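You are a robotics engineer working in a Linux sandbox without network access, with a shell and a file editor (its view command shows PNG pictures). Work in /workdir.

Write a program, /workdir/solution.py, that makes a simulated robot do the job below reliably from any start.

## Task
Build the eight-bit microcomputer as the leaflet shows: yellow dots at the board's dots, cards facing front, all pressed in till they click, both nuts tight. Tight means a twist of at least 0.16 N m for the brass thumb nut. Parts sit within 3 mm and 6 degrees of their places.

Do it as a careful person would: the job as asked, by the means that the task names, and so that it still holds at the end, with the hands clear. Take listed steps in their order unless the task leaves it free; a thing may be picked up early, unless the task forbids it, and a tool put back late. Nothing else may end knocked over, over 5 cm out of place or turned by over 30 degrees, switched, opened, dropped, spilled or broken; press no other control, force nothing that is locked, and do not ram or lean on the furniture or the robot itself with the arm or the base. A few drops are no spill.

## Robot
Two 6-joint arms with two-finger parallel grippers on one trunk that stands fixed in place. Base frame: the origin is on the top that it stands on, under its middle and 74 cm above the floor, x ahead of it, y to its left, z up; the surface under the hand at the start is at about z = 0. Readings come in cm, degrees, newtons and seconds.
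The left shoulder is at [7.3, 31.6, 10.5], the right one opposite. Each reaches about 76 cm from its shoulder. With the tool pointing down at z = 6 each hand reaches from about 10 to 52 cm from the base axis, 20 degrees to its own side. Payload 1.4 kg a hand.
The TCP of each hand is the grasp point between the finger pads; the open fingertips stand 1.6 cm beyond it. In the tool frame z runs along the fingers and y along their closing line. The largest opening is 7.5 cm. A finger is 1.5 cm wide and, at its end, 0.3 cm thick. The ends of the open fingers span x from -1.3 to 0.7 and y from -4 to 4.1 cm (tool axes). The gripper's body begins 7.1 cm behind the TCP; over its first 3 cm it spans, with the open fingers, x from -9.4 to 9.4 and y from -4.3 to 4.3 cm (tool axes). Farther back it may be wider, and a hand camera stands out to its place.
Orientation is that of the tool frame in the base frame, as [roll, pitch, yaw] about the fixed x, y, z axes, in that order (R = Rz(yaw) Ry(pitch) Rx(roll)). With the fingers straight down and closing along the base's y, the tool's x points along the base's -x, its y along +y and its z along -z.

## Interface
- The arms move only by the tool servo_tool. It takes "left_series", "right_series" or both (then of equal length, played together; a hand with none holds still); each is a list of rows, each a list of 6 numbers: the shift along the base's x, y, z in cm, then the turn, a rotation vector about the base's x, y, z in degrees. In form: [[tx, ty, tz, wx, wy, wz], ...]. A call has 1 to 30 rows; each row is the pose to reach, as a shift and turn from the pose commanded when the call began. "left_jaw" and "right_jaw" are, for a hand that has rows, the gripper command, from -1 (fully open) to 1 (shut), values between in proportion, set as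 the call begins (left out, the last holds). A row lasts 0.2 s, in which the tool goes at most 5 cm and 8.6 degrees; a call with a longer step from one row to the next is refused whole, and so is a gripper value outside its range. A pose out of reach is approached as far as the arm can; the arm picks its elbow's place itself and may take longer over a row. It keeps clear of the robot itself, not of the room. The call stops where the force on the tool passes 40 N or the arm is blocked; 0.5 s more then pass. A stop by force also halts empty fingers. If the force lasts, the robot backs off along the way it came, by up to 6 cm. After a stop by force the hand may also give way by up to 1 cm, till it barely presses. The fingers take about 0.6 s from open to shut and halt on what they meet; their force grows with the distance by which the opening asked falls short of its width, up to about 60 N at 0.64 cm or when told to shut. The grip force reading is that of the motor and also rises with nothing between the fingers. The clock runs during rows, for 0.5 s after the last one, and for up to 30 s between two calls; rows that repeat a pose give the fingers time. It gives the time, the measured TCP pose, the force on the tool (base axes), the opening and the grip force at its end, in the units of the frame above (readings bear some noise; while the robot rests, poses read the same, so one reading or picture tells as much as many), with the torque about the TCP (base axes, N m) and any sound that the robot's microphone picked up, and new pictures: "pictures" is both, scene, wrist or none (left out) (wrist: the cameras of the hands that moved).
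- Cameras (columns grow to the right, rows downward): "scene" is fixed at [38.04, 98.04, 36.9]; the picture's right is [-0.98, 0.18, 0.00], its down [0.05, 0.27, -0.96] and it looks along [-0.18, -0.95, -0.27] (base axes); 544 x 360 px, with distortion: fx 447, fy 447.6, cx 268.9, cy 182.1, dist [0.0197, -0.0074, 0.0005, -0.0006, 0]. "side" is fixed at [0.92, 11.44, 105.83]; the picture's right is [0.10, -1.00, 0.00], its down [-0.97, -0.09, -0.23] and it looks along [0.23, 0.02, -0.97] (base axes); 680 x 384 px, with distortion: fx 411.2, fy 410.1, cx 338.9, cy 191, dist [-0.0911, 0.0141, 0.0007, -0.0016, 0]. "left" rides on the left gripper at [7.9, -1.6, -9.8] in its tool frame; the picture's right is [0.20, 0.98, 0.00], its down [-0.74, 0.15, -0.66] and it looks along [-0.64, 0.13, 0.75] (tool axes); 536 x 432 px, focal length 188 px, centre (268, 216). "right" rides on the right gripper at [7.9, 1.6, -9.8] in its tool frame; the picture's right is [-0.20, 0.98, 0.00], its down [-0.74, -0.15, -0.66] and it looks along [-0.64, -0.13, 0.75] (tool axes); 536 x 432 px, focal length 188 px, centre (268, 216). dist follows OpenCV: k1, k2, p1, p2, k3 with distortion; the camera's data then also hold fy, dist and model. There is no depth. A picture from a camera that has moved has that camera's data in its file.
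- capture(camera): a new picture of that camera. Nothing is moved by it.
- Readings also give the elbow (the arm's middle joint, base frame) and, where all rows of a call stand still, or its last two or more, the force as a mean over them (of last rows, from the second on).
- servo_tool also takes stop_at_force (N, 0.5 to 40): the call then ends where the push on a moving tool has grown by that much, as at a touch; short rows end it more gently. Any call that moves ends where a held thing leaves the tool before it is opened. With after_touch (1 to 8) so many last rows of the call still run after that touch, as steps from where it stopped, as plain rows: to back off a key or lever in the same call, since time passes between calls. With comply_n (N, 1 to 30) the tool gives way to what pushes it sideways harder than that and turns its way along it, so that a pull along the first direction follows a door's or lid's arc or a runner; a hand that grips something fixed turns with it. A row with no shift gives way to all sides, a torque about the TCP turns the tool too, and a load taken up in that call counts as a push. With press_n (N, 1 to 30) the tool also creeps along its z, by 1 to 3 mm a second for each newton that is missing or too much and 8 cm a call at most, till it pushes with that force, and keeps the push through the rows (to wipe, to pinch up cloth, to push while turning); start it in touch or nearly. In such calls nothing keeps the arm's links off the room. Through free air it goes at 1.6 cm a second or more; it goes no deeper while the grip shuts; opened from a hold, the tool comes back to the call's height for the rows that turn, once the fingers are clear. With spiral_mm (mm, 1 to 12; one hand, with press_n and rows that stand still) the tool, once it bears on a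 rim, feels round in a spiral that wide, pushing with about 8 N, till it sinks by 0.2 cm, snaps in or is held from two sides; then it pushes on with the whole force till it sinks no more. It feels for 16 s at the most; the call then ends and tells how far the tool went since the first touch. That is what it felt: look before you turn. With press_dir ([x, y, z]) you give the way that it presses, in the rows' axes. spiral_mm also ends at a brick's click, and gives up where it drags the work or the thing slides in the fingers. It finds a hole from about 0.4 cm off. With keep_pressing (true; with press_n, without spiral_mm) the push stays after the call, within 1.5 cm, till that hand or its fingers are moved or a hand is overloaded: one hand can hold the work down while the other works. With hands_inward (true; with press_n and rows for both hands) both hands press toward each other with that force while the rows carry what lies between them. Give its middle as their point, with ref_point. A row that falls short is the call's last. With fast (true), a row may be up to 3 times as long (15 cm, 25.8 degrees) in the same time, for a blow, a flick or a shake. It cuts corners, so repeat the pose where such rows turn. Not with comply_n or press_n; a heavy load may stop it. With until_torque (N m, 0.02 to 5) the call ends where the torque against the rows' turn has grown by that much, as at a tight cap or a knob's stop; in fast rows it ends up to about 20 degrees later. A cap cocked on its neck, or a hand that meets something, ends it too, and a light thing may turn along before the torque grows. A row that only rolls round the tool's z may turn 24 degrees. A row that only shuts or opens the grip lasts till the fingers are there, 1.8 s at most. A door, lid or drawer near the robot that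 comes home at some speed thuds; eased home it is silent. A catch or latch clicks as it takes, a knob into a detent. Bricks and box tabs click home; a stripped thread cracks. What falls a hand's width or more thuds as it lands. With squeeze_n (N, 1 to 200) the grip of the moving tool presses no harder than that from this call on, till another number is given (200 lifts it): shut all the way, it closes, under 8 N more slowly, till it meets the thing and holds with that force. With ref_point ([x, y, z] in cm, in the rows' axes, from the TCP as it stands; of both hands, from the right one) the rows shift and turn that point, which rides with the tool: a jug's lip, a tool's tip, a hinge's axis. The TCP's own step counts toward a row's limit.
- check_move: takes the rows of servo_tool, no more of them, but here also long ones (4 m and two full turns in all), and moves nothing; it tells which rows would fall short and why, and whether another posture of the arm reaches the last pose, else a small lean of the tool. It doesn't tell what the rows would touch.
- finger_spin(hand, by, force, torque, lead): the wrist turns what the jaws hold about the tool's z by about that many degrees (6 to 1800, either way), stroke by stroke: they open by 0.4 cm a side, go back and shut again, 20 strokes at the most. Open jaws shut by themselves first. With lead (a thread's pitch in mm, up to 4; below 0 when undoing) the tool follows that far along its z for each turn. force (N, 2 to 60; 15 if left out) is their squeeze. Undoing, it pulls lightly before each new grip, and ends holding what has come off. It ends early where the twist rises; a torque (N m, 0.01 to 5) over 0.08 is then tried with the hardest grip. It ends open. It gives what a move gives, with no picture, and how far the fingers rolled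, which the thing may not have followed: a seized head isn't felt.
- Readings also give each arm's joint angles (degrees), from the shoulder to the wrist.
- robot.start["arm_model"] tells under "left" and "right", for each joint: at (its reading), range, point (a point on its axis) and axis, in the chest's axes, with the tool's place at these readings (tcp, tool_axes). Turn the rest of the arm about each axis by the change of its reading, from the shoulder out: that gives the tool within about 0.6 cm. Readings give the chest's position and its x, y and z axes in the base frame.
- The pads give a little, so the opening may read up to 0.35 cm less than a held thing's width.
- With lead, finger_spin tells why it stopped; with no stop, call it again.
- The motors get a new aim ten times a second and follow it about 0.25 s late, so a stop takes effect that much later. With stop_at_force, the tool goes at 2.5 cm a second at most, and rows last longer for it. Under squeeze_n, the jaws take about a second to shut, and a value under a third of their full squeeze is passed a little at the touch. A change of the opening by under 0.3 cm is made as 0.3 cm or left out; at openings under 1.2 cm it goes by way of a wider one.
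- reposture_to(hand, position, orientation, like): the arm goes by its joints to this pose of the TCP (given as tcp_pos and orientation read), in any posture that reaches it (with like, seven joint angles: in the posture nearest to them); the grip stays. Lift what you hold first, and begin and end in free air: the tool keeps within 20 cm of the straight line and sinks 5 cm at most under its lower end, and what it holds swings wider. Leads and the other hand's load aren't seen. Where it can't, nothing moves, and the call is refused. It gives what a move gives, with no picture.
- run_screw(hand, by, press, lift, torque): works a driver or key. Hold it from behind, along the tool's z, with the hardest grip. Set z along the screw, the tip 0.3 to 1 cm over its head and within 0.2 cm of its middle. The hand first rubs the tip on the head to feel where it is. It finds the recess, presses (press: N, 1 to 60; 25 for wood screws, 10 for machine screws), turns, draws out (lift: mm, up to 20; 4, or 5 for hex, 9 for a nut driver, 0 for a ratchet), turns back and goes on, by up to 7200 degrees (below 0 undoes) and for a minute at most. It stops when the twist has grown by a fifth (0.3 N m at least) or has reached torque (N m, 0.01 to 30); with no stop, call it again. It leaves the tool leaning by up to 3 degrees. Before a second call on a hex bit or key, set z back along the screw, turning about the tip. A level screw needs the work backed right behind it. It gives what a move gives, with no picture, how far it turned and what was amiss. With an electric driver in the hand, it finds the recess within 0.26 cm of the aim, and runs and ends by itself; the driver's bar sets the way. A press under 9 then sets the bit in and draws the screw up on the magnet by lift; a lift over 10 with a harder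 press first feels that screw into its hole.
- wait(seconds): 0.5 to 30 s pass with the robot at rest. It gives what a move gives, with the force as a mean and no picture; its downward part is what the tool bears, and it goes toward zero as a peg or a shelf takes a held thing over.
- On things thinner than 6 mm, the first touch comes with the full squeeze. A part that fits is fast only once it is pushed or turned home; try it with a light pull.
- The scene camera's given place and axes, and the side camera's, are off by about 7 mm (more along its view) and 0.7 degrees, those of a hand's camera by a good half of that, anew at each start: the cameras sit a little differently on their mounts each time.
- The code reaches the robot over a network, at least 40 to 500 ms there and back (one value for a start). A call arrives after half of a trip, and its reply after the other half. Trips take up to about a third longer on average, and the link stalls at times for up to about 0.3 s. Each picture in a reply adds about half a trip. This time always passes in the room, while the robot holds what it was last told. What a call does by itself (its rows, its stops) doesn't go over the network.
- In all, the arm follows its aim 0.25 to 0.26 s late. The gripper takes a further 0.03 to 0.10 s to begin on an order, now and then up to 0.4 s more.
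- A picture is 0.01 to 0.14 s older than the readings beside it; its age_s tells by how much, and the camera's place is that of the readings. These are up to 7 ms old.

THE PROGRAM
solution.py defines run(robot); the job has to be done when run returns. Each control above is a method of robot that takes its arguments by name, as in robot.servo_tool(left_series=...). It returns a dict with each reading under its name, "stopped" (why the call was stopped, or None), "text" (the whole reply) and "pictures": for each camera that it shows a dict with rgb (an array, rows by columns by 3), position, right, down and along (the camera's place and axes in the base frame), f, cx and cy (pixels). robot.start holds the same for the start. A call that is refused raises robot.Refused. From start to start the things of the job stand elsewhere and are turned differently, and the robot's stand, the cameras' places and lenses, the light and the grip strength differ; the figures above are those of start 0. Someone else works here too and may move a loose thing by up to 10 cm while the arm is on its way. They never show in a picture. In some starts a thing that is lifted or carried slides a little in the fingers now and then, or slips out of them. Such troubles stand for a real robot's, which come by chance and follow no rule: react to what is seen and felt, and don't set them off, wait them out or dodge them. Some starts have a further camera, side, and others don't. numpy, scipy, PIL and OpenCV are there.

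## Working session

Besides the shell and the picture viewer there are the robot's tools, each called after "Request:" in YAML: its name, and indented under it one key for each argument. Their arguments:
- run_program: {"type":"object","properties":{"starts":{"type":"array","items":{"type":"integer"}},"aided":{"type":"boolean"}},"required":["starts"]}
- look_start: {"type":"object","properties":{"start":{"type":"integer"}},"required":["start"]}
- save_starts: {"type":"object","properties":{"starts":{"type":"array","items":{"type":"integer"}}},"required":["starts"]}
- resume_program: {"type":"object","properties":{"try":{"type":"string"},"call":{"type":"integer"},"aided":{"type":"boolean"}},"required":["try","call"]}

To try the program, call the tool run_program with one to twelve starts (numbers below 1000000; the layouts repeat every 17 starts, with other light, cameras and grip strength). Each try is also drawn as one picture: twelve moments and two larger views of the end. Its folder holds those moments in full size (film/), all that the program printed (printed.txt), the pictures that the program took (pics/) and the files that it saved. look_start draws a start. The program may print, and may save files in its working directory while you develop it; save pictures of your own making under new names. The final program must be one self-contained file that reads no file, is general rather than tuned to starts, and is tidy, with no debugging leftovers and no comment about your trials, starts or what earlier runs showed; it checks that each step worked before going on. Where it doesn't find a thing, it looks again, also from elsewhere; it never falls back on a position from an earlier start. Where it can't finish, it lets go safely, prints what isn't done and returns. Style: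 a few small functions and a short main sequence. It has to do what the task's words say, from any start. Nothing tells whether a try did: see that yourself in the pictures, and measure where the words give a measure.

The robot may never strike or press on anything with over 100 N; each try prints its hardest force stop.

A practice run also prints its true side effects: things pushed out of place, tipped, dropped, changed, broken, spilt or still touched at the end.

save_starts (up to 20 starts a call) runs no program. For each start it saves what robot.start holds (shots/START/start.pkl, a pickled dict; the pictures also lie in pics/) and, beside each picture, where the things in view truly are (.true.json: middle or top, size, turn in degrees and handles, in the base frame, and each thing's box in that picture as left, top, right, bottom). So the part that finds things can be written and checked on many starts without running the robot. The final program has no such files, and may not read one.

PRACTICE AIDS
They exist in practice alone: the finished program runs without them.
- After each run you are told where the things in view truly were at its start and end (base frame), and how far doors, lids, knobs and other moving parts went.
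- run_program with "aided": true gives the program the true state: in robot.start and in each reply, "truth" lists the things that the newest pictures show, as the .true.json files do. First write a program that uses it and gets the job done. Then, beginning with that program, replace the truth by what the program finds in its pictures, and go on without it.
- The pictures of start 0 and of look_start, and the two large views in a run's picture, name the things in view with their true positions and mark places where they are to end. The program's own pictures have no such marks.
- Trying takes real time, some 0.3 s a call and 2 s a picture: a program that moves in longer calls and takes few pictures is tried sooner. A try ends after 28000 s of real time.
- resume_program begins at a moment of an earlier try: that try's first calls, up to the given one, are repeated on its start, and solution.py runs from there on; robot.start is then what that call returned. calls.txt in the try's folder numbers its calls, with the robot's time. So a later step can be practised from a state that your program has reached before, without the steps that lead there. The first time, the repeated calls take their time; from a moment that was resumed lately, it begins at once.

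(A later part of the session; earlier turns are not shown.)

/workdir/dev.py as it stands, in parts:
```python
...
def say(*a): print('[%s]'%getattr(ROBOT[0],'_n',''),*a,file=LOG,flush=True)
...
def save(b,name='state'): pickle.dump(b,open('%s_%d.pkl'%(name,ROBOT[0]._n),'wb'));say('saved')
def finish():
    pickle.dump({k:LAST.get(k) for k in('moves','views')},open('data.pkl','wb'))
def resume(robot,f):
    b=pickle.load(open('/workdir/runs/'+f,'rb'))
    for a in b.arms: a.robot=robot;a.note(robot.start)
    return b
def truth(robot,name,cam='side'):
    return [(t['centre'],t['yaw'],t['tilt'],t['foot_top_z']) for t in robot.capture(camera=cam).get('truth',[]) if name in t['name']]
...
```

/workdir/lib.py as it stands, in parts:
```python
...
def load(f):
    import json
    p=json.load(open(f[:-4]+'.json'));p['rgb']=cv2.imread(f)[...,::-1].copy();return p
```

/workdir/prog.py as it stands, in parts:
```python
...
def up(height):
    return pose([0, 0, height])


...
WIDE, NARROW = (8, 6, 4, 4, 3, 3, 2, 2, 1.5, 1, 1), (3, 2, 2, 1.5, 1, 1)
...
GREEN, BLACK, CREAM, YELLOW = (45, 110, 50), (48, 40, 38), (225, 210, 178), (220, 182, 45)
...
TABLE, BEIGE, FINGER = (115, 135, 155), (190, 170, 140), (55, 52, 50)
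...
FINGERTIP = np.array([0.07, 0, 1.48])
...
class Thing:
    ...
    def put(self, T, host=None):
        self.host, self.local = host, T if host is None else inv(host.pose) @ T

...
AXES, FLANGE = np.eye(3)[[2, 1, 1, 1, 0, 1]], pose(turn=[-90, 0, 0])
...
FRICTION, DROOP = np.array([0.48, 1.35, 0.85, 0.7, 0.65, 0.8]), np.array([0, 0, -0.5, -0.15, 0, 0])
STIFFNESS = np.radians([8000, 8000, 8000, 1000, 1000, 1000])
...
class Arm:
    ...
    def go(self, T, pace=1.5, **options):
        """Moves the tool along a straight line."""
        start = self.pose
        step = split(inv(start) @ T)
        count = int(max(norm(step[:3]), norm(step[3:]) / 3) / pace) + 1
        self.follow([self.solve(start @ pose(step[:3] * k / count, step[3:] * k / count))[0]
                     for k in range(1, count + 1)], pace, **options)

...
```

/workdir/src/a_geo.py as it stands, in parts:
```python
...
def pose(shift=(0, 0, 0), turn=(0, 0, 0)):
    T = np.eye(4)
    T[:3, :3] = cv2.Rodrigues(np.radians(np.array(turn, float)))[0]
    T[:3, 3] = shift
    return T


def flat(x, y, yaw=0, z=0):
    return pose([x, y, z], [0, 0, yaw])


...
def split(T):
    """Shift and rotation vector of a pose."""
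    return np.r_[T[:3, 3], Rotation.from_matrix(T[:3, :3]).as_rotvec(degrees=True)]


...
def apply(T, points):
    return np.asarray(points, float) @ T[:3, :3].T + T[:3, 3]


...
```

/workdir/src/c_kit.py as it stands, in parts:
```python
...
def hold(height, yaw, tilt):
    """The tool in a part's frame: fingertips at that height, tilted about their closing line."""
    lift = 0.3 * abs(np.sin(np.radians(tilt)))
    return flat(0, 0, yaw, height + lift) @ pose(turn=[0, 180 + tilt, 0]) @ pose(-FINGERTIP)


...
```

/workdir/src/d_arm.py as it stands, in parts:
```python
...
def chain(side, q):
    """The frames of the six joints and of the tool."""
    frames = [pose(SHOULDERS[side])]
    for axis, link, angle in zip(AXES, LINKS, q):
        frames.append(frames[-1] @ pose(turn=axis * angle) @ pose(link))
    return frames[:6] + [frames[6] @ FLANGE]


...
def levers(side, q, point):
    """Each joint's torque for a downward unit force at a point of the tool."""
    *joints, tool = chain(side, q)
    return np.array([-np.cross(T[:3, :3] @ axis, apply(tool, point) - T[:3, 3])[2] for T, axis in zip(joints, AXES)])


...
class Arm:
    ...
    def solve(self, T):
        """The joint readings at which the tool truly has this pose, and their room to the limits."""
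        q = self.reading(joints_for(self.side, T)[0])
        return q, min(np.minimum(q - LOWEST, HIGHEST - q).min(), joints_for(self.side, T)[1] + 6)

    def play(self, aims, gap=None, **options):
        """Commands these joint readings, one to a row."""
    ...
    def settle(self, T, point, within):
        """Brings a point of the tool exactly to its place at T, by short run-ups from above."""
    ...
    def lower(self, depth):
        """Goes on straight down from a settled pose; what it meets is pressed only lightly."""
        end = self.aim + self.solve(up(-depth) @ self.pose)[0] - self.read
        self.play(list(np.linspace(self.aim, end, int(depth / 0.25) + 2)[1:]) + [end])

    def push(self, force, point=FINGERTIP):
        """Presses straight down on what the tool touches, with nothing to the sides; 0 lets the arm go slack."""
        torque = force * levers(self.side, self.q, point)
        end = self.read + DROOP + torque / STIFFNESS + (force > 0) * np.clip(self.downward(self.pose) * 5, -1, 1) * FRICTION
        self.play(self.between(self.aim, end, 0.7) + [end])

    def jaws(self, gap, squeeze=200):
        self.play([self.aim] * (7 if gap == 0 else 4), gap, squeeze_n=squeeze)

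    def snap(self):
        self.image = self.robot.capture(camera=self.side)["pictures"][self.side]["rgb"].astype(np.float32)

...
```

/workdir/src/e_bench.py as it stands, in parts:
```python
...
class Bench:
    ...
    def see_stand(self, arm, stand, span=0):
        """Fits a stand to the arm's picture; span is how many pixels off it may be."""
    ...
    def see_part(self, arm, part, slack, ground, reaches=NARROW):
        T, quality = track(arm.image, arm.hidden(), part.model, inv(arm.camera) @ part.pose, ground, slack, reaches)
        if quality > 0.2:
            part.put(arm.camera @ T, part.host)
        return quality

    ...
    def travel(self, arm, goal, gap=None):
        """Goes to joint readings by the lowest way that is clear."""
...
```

View /workdir/v/a.png

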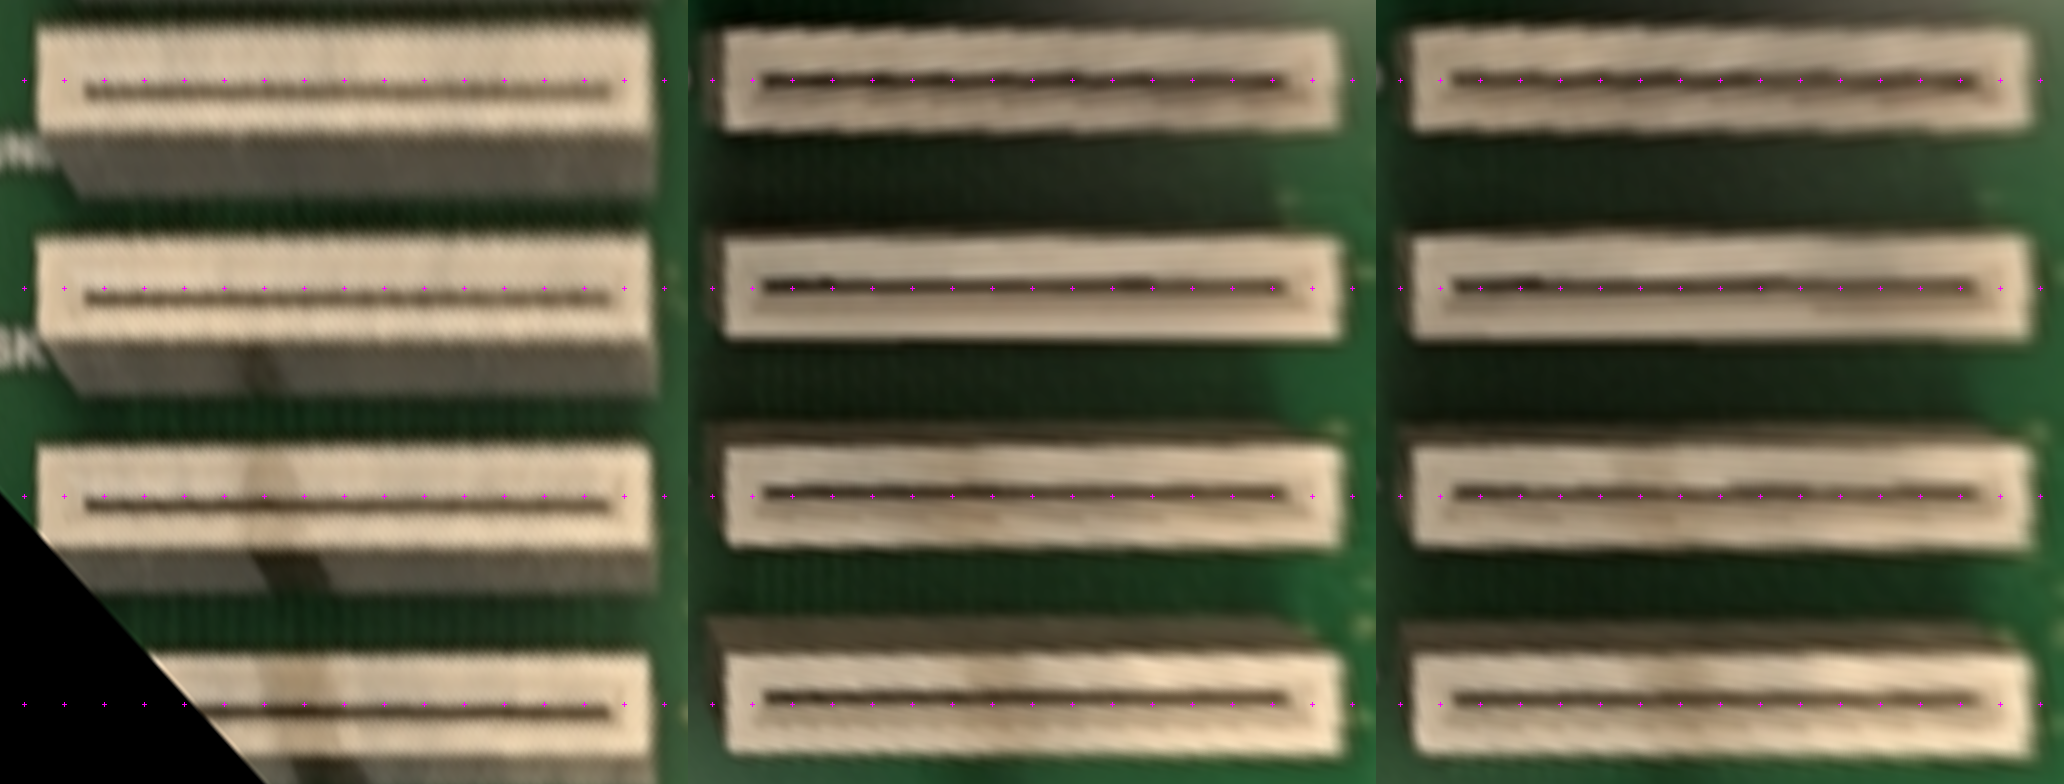

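View /workdir/runs/010_start4/film.png

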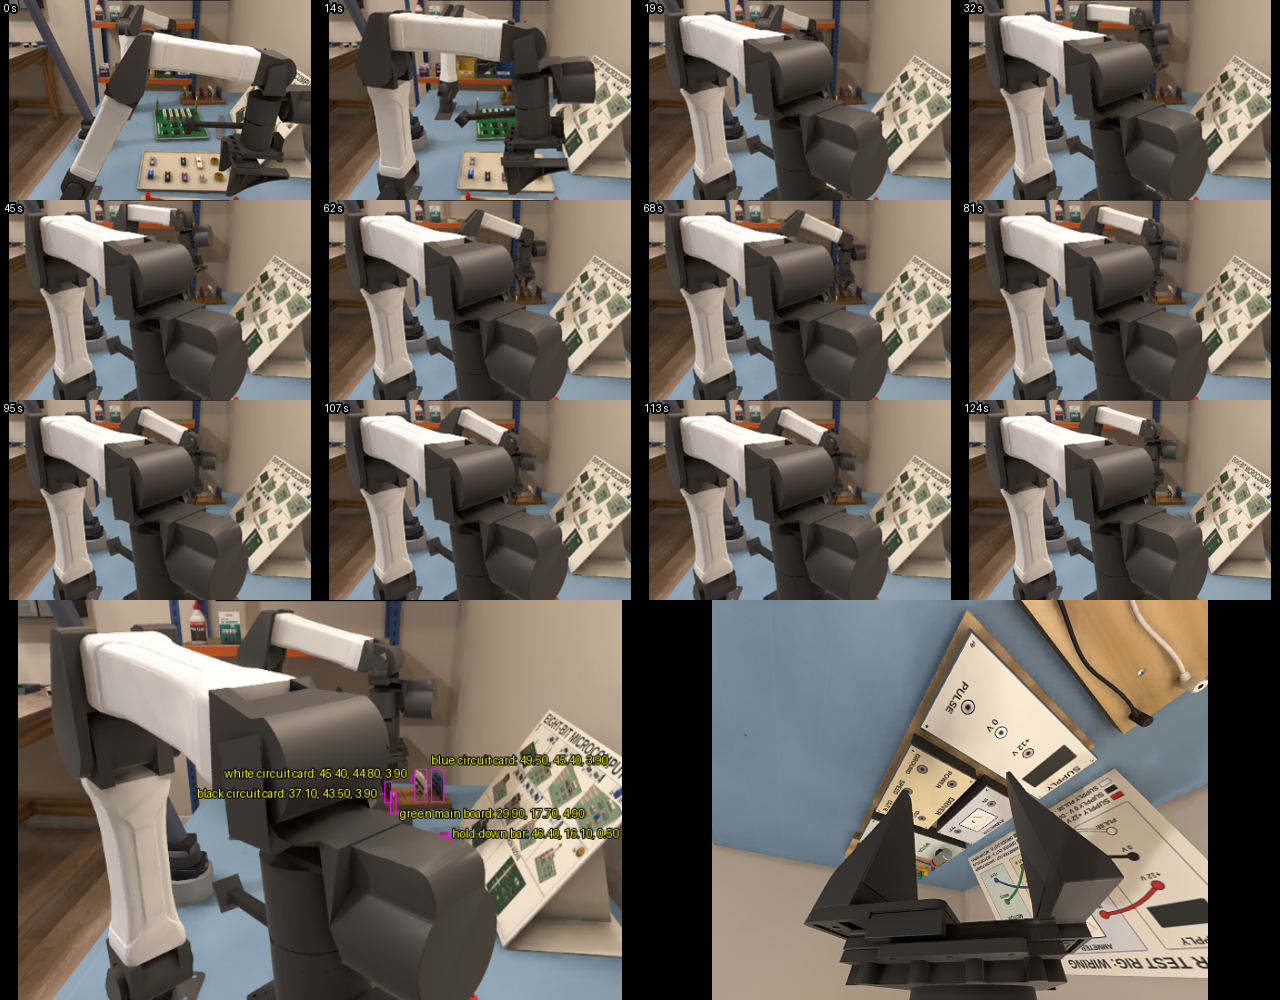

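```bash
cd /tmp; python3 - <<'E'
import sys;sys.path.insert(0,'/workdir')
from dev import *
D=pickle.load(open('/workdir/runs/010_start4/data.pkl','rb'))['moves']
for side in('left','right'):
  A=[];B=[]
  for s,q,aim,F,M in D:
    if s!=side: continue
    *js,tool=chain(s,q);A.append(aim-q);B.append([-(T[:3,:3]@ax)@(np.cross(tool[:3,3]-T[:3,3],F)+100*M) for T,ax in zip(js,AXES)])
  A=np.array(A);B=np.array(B)
  for j in range(6):
    k,c=np.polyfit(A[:,j],B[:,j],1);print(side,j,'K Nm/rad %.1f'%(k*57.3/100),'offset deg %.2f'%(c/k),'resid deg %.2f'%np.std((B[:,j]-c)/k-A[:,j]),'range %.1f %.1f'%(A[:,j].min(),A[:,j].max()))
E
cd /workdir; cat > solution.py <<'E'
import sys; sys.path.insert(0,'/workdir')
from dev import *
def wiggle(a,point,force,radius,turns=1):
    T=a.pose;P=apply(T,point);q0=a.read;torque=force*levers(a.side,a.q,point)/STIFFNESS
    base=a.solve(T)[0];aims=[]
    for k in range(8*turns):
        ang=k*np.pi/4;d=a.solve(pose([np.cos(ang),np.sin(ang),0])@T)[0]-base
        aims.append(q0+DROOP+torque+d*radius+np.clip(d*1.5,-1,1)*FRICTION)
    a.play(aims+[q0+DROOP+torque]*2)
def run(robot):
  try:
    b=resume(robot,'010_start4/state_46.pkl');a,R=b.arms;card=a.held;goal=lambda:b.board.pose@card.seat;pt=card.local[:3,3]
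    def look(t): a.snap();b.see_stand(a,b.board);say(t,'rel',split(inv(goal())@card.pose),truth(robot,'red c','left'))
    for off in([.1,0,0],[.25,0,0],[-.15,0,0],[.1,.15,0],[.1,-.2,0]):
        a.settle(up(1.2)@goal()@pose(off)@inv(card.local),pt,.06);say('OFF',off)
        a.lower(1.4);look('lowered');say(a.F)
        for i in range(2):
            wiggle(a,pt,5,.15);say('   wig',split(inv(goal())@card.pose),a.F)
        look('wiggled')
        if a.clicks: break
        a.go(up(1.6)@goal()@inv(card.local));look('up')
  finally: finish()
E
```

```text
left 0 K Nm/rad 33.6 offset deg 0.04 resid deg 0.43 range -0.5 0.5
left 1 K Nm/rad 64.1 offset deg 0.08 resid deg 0.80 range -1.5 6.7
left 2 K Nm/rad 76.4 offset deg 0.10 resid deg 0.33 range -1.7 4.9
left 3 K Nm/rad 3.8 offset deg -1.06 resid deg 9.89 range -3.5 1.1
left 4 K Nm/rad 10.1 offset deg -0.01 resid deg 0.82 range -0.6 6.6
left 5 K Nm/rad 7.5 offset deg 0.01 resid deg 0.61 range -1.3 1.5
right 0 K Nm/rad 26.5 offset deg 0.05 resid deg 0.26 range -0.4 0.6
right 1 K Nm/rad 12.9 offset deg 0.01 resid deg 1.79 range -1.1 0.6
right 2 K Nm/rad 53.3 offset deg 0.10 resid deg 0.63 range -0.9 1.0
right 3 K Nm/rad -25.0 offset deg -0.33 resid deg 1.00 range -0.9 0.6
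right 4 K Nm/rad -9.1 offset deg 0.05 resid deg 0.40 range -0.6 0.6
right 5 K Nm/rad 3.2 offset deg 0.07 resid deg 0.29 range -0.5 0.6
```

Request:
resume_program:
  try: "010_start4"
  call: 46
  aided: true

```text
start 4: the program ran to its end; ended at 182 s after 59 calls; force stops 0; side effects: eb red is still touched; picture: runs/012_start4/film.png
truly, at the start (base frame, cm): green main board middle [29.9, 17.7, 4.9], turned -83.0 degrees; hold-down bar middle [46.4, 16.1, 0.5], turned -11.0 degrees; white processor chip middle [36.3, -8.7, 0.8], turned -88.0 degrees; black memory chip middle [26.9, -15.8, 0.8], turned -88.0 degrees; black memory chip middle [31.5, -8.5, 0.8], turned -88.0 degrees; grey window chip middle [21.9, -8.8, 0.8], turned -88.0 degrees; purple timer chip middle [31.7, -15.7, 0.8], turned -88.0 degrees; silver clock module middle [36.5, -16.1, 0.9], turned -88.0 degrees; blue relay middle [22.1, -16.0, 1.3], turned -88.0 degrees; red circuit card middle [41.2, 44.2, 3.9], turned -82.0 degrees; yellow circuit card middle [32.9, 42.9, 3.9], turned -82.0 degrees; blue circuit card middle [49.5, 45.4, 3.9], turned -82.0 degrees; white circuit card middle [45.4, 44.8, 3.9], turned -82.0 degrees; black circuit card middle [37.1, 43.5, 3.9], turned -82.0 degrees; brass thumb nut middle [41.3, -15.1, 1.1], turned -88.0 degrees; brass thumb nut middle [41.0, -7.9, 1.1], turned -88.0 degrees
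truly, at the end (base frame, cm): green main board middle [29.9, 17.7, 4.9], turned -83.0 degrees; hold-down bar middle [46.4, 16.1, 0.5], turned -11.0 degrees; white processor chip middle [36.3, -8.7, 0.8], turned -88.0 degrees; black memory chip middle [26.9, -15.8, 0.8], turned -88.0 degrees; black memory chip middle [31.5, -8.5, 0.8], turned -88.0 degrees; grey window chip middle [21.9, -8.8, 0.8], turned -88.0 degrees; purple timer chip middle [31.7, -15.7, 0.8], turned -88.0 degrees; silver clock module middle [36.5, -16.1, 0.9], turned -88.0 degrees; blue relay middle [22.1, -16.0, 1.3], turned -88.0 degrees; red circuit card middle [34.7, 24.4, 6.8], turned -82.0 degrees; yellow circuit card middle [32.9, 42.9, 3.9], turned -82.0 degrees; blue circuit card middle [49.5, 45.4, 3.9], turned -82.0 degrees; white circuit card middle [45.4, 44.8, 3.9], turned -82.0 degrees; black circuit card middle [37.1, 43.5, 3.9], turned -82.0 degrees; brass thumb nut middle [41.3, -15.1, 1.1], turned -88.0 degrees; brass thumb nut middle [41.0, -7.9, 1.1], turned -88.0 degrees
```

```bash
cd /workdir/runs/012_start4; grep -v ' see ' log.txt | cut -c1-200
```

```text
[4]  settle 3 [-0.05  0.03 -0.03] [ 0.09  0.02 -0.02] bias [-0.47 -0.56  0.21  0.51 -0.32 -0.27]
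[4] OFF [0.1, 0, 0]
[7] lowered rel [ 0.05 -0.17  0.42 -0.31  0.02  0.15] [([34.2, 24.6, 5.4], -82.0, 1, [2.3, 8.5])]
[7] [ 1.2 -2.1  8.5]
[8]    wig [ 0.12 -0.22  0.41 -0.81 -0.2   0.55] [ 1.4 -0.3  4.5]
[9]    wig [ 0.14 -0.24  0.4  -1.1  -0.3   0.44] [-2.4  1.1  3.9]
[11] wiggled rel [ 0.05 -0.19  0.41 -1.01 -0.28  0.54] [([34.2, 24.6, 5.4], -82.0, 1, [2.3, 8.5])]
[14] up rel [ 0.18  0.36  1.78  0.49 -0.8   0.07] [([34.7, 24.5, 6.8], -82.0, 2, [3.7, 9.9])]
[16]  settle 2 [ 0.05 -0.03  0.1 ] [-0.14  0.16  0.01] bias [-0.56 -0.52  0.02  0.59 -0.51 -0.37]
[16] OFF [0.25, 0, 0]
[19] lowered rel [ 0.21 -0.22  0.47 -0.18  0.54 -0.26] [([34.1, 24.4, 5.5], -82.0, 2, [2.3, 8.6])]
[19] [ 1.6 -2.   7.4]
[20]    wig [ 0.31 -0.26  0.44 -0.39  0.32  0.14] [-1.3  1.   2.9]
[21]    wig [ 0.29 -0.27  0.43 -0.7   0.31  0.54] [-0.9  0.5  4.1]
[23] wiggled rel [ 0.18 -0.23  0.44 -0.59  0.46  0.65] [([34.2, 24.4, 5.4], -81.0, 2, [2.3, 8.6])]
[26] up rel [ 0.28  0.32  1.79  0.7  -1.24  0.44] [([34.6, 24.5, 6.8], -82.0, 3, [3.6, 10.0])]
[27]  settle 1 [-0.02 -0.02  0.03] [ 0.05  0.33 -0.05] bias [-0.56 -0.52  0.02  0.59 -0.51 -0.37]
[27] OFF [-0.15, 0, 0]
[30] lowered rel [-0.19  0.02  0.64  0.14  0.17  0.11] [([34.3, 24.8, 5.7], -82.0, 2, [2.5, 8.8])]
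[30] [ 2.4 -2.3 10.9]
[31]    wig [-0.11 -0.05  0.63 -0.26 -0.25  0.81] [-1.1  1.1  3.3]
[32]    wig [-0.04 -0.09  0.62 -0.46 -0.57  1.3 ] [-0.2 -1.1  5.2]
[34] wiggled rel [-0.15 -0.03  0.63 -0.29 -0.44  1.45] [([34.3, 24.8, 5.6], -81.0, 2, [2.5, 8.7])]
[37] up rel [ 0.19  0.32  1.78  0.48 -0.83  0.01] [([34.7, 24.5, 6.8], -82.0, 3, [3.7, 10.0])]
[38]  settle 1 [-0.04  0.02  0.08] [-0.03  0.15 -0.02] bias [-0.56 -0.52  0.02  0.59 -0.51 -0.37]
[38] OFF [0.1, 0.15, 0]
[41] lowered rel [ 0.2   0.31  0.62  0.41  0.1  -0.34] [([34.7, 24.5, 5.6], -82.0, 3, [2.5, 8.7])]
[41] [ 1.4 -2.7  9.6]
[42]    wig [ 0.26  0.29  0.63  0.   -0.01  0.16] [ 0.  -1.4  5. ]
[43]    wig [ 0.26  0.3   0.61 -0.1  -0.12  0.66] [ 0.4 -2.   5.2]
[45] wiggled rel [ 0.21  0.33  0.61 -0.03  0.07  0.61] [([34.7, 24.5, 5.6], -81.0, 2, [2.5, 8.7])]
[48] up rel [ 0.08  0.34  1.81  0.85 -0.86  0.36] [([34.6, 24.6, 6.8], -82.0, 3, [3.7, 10.0])]
[50]  settle 2 [ 0.02 -0.03 -0.11] [-0.01 -0.   -0.07] bias [-0.43 -0.49  0.33  0.25 -0.29 -0.17]
[50] OFF [0.1, -0.2, 0]
[53] lowered rel [ 0.08 -0.22  0.43  0.08 -0.08  0.12] [([34.1, 24.5, 5.4], -82.0, 2, [2.3, 8.5])]
[53] [ 1.7 -2.1  7.8]
[54]    wig [ 0.14 -0.27  0.42 -0.41 -0.3   0.41] [-0.1 -0.5  6.4]
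[55]    wig [ 0.19 -0.28  0.44 -0.81 -0.41  0.41] [ 0.8 -0.2  5.1]
[57] wiggled rel [ 0.08 -0.23  0.41 -0.72 -0.26  0.48] [([34.2, 24.6, 5.4], -82.0, 1, [2.3, 8.5])]
[60] up rel [ 0.37  0.38  1.77  0.72 -1.01 -0.21] [([34.7, 24.4, 6.8], -82.0, 3, [3.6, 10.0])]
```

```bash
cd /workdir; cat > solution.py <<'E'
import sys; sys.path.insert(0,'/workdir')
from dev import *
def run(robot):
  try:
    b=resume(robot,'010_start4/state_46.pkl');a,R=b.arms;card=a.held;goal=lambda:b.board.pose@card.seat;pt=card.local[:3,3]
    def look(t,n='red c'): a.snap();b.see_stand(a,b.board);say(t,'rel',split(inv(goal())@card.pose),truth(robot,n,'left'))
    a.settle(up(1.2)@goal()@pose([.1,-.2,0])@inv(card.local),pt,.06)
    a.lower(1.4);look('lowered');say(a.F)
    for F in(4,8,12,16,20,24,28,32):
        a.push(F,pt);say('  F',F,'rel',split(inv(goal())@card.pose),a.F,a.M)
        if a.clicks: break
    look('pressed');a.push(0);look('slack');a.jaws(2);a.held=None;card.put(goal(),b.board);a.go(up(3)@a.pose);look('free')
    card=bar=b.parts[12];G=hold(bar.height,90,0);G=min((hold(bar.height,y,0) for y in(90,-90)),key=lambda G:-a.solve(bar.pose@G)[1])
    b.travel(a,a.solve(up(4)@bar.pose@G)[0],4);a.snap();b.see_stand(a,b.board,24);b.see_part(a,bar,(1,1,.2,.3,.3,3),TABLE,WIDE)
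    a.settle(up(1.5)@bar.pose@G,FINGERTIP,.15);a.snap();b.see_part(a,bar,(1,1,.2,.3,.3,3),TABLE)
    a.settle(bar.pose@G,FINGERTIP,.12);a.snap();b.see_part(a,bar,(1,1,.2,.3,.3,3),TABLE)
    a.push(0);a.jaws(0,60);rel=split(inv(bar.pose@G)@a.pose);say('gap',a.gap,a.ff,rel)
    bar.put(a.pose@pose([-rel[0],0,-rel[2]],[0,-rel[4],0])@inv(G),a);a.held=bar
    a.go(up(2.5)@a.pose);a.snap();b.see_part(a,bar,(.2,.2,.2,1.5,1.5,1.5),TABLE)
    bar.seat=max((bar.seat@flat(0,0,t) for t in(0,180)),key=lambda S:a.solve(up(4)@b.board.pose@S@inv(bar.local))[1]);pt=bar.local[:3,3]
    b.travel(a,a.solve(up(3.5)@goal()@inv(bar.local))[0]);a.snap();b.see_stand(a,b.board,24);b.see_part(a,bar,(.2,.2,.2,1.5,1.5,1.5),GREEN)
    a.settle(up(2.3)@goal()@inv(bar.local),pt,.06);look('over','bar');b.see_part(a,bar,(.2,.2,.2,1.5,1.5,1.5),GREEN);save(b)
    a.settle(up(2.3)@goal()@inv(bar.local),pt,.06)
    for i in range(6):
        a.lower(.5);say('   ',i,'rel',split(inv(goal())@card.pose),a.F)
    look('lowered','bar');a.push(0);a.jaws(3.5);a.held=None;bar.put(goal(),b.board);a.go(up(3)@a.pose);look('free','bar');save(b)
  finally: finish()
E
```

```text
(no output)
```

Request:
resume_program:
  try: "010_start4"
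  call: 46
  aided: true

```text
start 4: the program ran to its end; ended at 187 s after 53 calls; force stops 0; side effects: none; picture: runs/013_start4/film.png
truly, at the start (base frame, cm): green main board middle [29.9, 17.7, 4.9], turned -83.0 degrees; hold-down bar middle [46.4, 16.1, 0.5], turned -11.0 degrees; white processor chip middle [36.3, -8.7, 0.8], turned -88.0 degrees; black memory chip middle [26.9, -15.8, 0.8], turned -88.0 degrees; black memory chip middle [31.5, -8.5, 0.8], turned -88.0 degrees; grey window chip middle [21.9, -8.8, 0.8], turned -88.0 degrees; purple timer chip middle [31.7, -15.7, 0.8], turned -88.0 degrees; silver clock module middle [36.5, -16.1, 0.9], turned -88.0 degrees; blue relay middle [22.1, -16.0, 1.3], turned -88.0 degrees; red circuit card middle [41.2, 44.2, 3.9], turned -82.0 degrees; yellow circuit card middle [32.9, 42.9, 3.9], turned -82.0 degrees; blue circuit card middle [49.5, 45.4, 3.9], turned -82.0 degrees; white circuit card middle [45.4, 44.8, 3.9], turned -82.0 degrees; black circuit card middle [37.1, 43.5, 3.9], turned -82.0 degrees; brass thumb nut middle [41.3, -15.1, 1.1], turned -88.0 degrees; brass thumb nut middle [41.0, -7.9, 1.1], turned -88.0 degrees
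truly, at the end (base frame, cm): green main board middle [29.9, 17.7, 4.9], turned -83.0 degrees; hold-down bar middle [29.1, 23.9, 8.5], turned -82.0 degrees; white processor chip middle [36.3, -8.7, 0.8], turned -88.0 degrees; black memory chip middle [26.9, -15.8, 0.8], turned -88.0 degrees; black memory chip middle [31.5, -8.5, 0.8], turned -88.0 degrees; grey window chip middle [21.9, -8.8, 0.8], turned -88.0 degrees; purple timer chip middle [31.7, -15.7, 0.8], turned -88.0 degrees; silver clock module middle [36.5, -16.1, 0.9], turned -88.0 degrees; blue relay middle [22.1, -16.0, 1.3], turned -88.0 degrees; red circuit card middle [34.2, 24.6, 4.9], turned -82.0 degrees; yellow circuit card middle [32.9, 42.9, 3.9], turned -82.0 degrees; blue circuit card middle [49.5, 45.4, 3.9], turned -82.0 degrees; white circuit card middle [45.4, 44.8, 3.9], turned -82.0 degrees; black circuit card middle [37.1, 43.5, 3.9], turned -82.0 degrees; brass thumb nut middle [41.3, -15.1, 1.1], turned -88.0 degrees; brass thumb nut middle [41.0, -7.9, 1.1], turned -88.0 degrees
```

```bash
cd /workdir/runs/013_start4; cat log.txt | cut -c1-200; ls *.jpg | tr '\n' ' '
```

```text
[4]  settle 3 [-0.05 -0.01  0.02] [-0.    0.02 -0.02] bias [-0.49 -0.66  0.28  0.43 -0.33 -0.29]
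[6]  see board () q 0.42 [ 0.03 -0.02 -0.06 -0.16 -0.   -0.09]
[7] lowered rel [ 0.04 -0.22  0.43  0.07 -0.08  0.11] [([34.1, 24.6, 5.4], -82.0, 2, [2.3, 8.5])]
[7] [ 1.1 -1.5  8. ]
[8]   F 4 rel [ 0.05 -0.26  0.4  -0.03 -0.08  0.11] [-1.  -0.5  7.8] [-0.01  0.03 -0.03]
[9]   F 8 rel [ 0.1  -0.27  0.32 -0.13 -0.09  0.11] [-1.7 -0.7 11.3] [-0.04  0.01 -0.09]
[10]   F 12 rel [ 0.09 -0.3   0.28 -0.33 -0.09  0.11] [-3.3 -0.6 15.4] [ 0.06 -0.06 -0.07]
[11]   F 16 rel [ 0.11 -0.33  0.24 -0.53  0.    0.02] [-3.3 -0.2 20.1] [ 0.21 -0.08 -0.1 ]
[12]   !! None ['heard: snap']
[12]   F 20 rel [ 0.08 -0.37 -0.24 -1.04  0.19  0.03] [-1.6  1.1 21.8] [-0.43 -0.2  -0.08]
[13]  see board () q 0.41 [ 0.07 -0.15 -0.06 -0.3  -0.1  -0.02]
[14] pressed rel [ 0.01 -0.23 -0.14 -0.74  0.29  0.05] [([34.2, 24.6, 4.9], -82.0, 1, [1.8, 8.0])]
[16]  see board () q 0.41 [-0.07  0.17  0.1   0.45  0.21 -0.09]
[17] slack rel [ 0.   -0.23 -0.14 -0.79  0.19  0.14] [([34.2, 24.6, 4.9], -82.0, 1, [1.8, 8.0])]
[20]  see board () q 0.42 [-0.03  0.01  0.    0.04 -0.17  0.12]
[21] free rel [ 0.  0.  0. -0.  0.  0.] [([34.2, 24.6, 4.9], -82.0, 1, [1.8, 8.0])]
[25]  see board (24,) q 0.55 [ 0.25 -0.24  0.05 -0.68 -0.46  0.01]
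[25]  see bar q 0.66 [ 0.71  0.14 -0.11 -0.    0.03  0.2 ]
[26]  settle 1 [0.   0.07 0.29] [-0.01 -0.67  0.01] bias [-0.49 -0.66  0.28  0.43 -0.33 -0.29]
[27]  see bar q 0.45 [ 0.01  0.03  0.01  0.02  0.07 -0.07]
[28]  settle 1 [-0.03 -0.    0.16] [-0.14 -0.64 -0.16] bias [-0.49 -0.66  0.28  0.43 -0.33 -0.29]
[29]  see bar q 0.47 [0.01 0.02 0.   0.02 0.03 0.16]
[31] gap 1.73 52.8 [ 0.12 -0.02 -0.22 -0.01 -0.52  0.11]
[33]  see bar q 0.52 [-0.11 -0.09 -0.1   0.44  2.85  0.03]
[36]  see board (24,) q 0.58 [-0.24  0.01 -0.05  0.12  0.36 -0.17]
[36]  see bar q 0.45 [ 0.04 -0.03  0.07 -0.17  0.78 -0.23]
[38]  settle 2 [-0.03  0.02  0.06] [-0.19 -0.07 -0.08] bias [-0.22 -0.78  0.36  0.46  0.28 -0.15]
[39]  see board () q 0.59 [-0.04 -0.01 -0.04 -0.07  0.22 -0.04]
[40] over rel [-0.03 -0.04  2.37  0.14 -0.04  0.12] [([29.1, 23.9, 11.0], -82.0, 4, [10.4, 11.6])]
[40]  see bar q 0.48 [-0.    0.    0.04  0.02  0.46  0.01]
[40] saved
[41]  settle 1 [ 0.01 -0.   -0.04] [-0.12  0.02 -0.13] bias [-0.22 -0.78  0.36  0.46  0.28 -0.15]
[42]     0 rel [-0.07  0.08  1.8   0.07  0.13  0.23] [ 0.3 -0.7  0.8]
[43]     1 rel [-0.06  0.03  1.25 -0.02  0.03  0.03] [ 0.3 -1.3  1.4]
[44]     2 rel [-0.04  0.03  0.79  0.09 -0.06 -0.07] [-0.7 -1.4  3.2]
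[45]     3 rel [-0.04  0.04  0.33  0.19 -0.06 -0.07] [ 0.7 -1.1  1.3]
[46]     4 rel [-0.02  0.06  0.01  0.19 -0.06 -0.07] [ 0.8 -0.4  5.2]
[47]     5 rel [-0.04  0.05 -0.06  0.19 -0.06 -0.07] [ 4.1 -1.2  9.8]
[48]  see board () q 0.58 [-0.01  0.06 -0.03  0.11  0.17  0.08]
[49] lowered rel [-0.05  0.02 -0.05  0.08 -0.23 -0.15] [([29.1, 23.9, 8.5], -82.0, 4, [8.0, 9.1])]
[53]  see board () q 0.57 [ 0.02 -0.06  0.08 -0.12 -0.18 -0.03]
[54] free rel [ 0.  0.  0.  0. -0.  0.] [([29.1, 23.9, 8.5], -82.0, 0, [8.0, 9.0])]
[54] saved
006_board.jpg 013_board.jpg 016_board.jpg 020_board.jpg 025_bar.jpg 025_board.jpg 027_bar.jpg 029_bar.jpg 033_bar.jpg 036_bar.jpg 036_board.jpg 039_board.jpg 040_bar.jpg 048_board.jpg 053_board.jpg 
```

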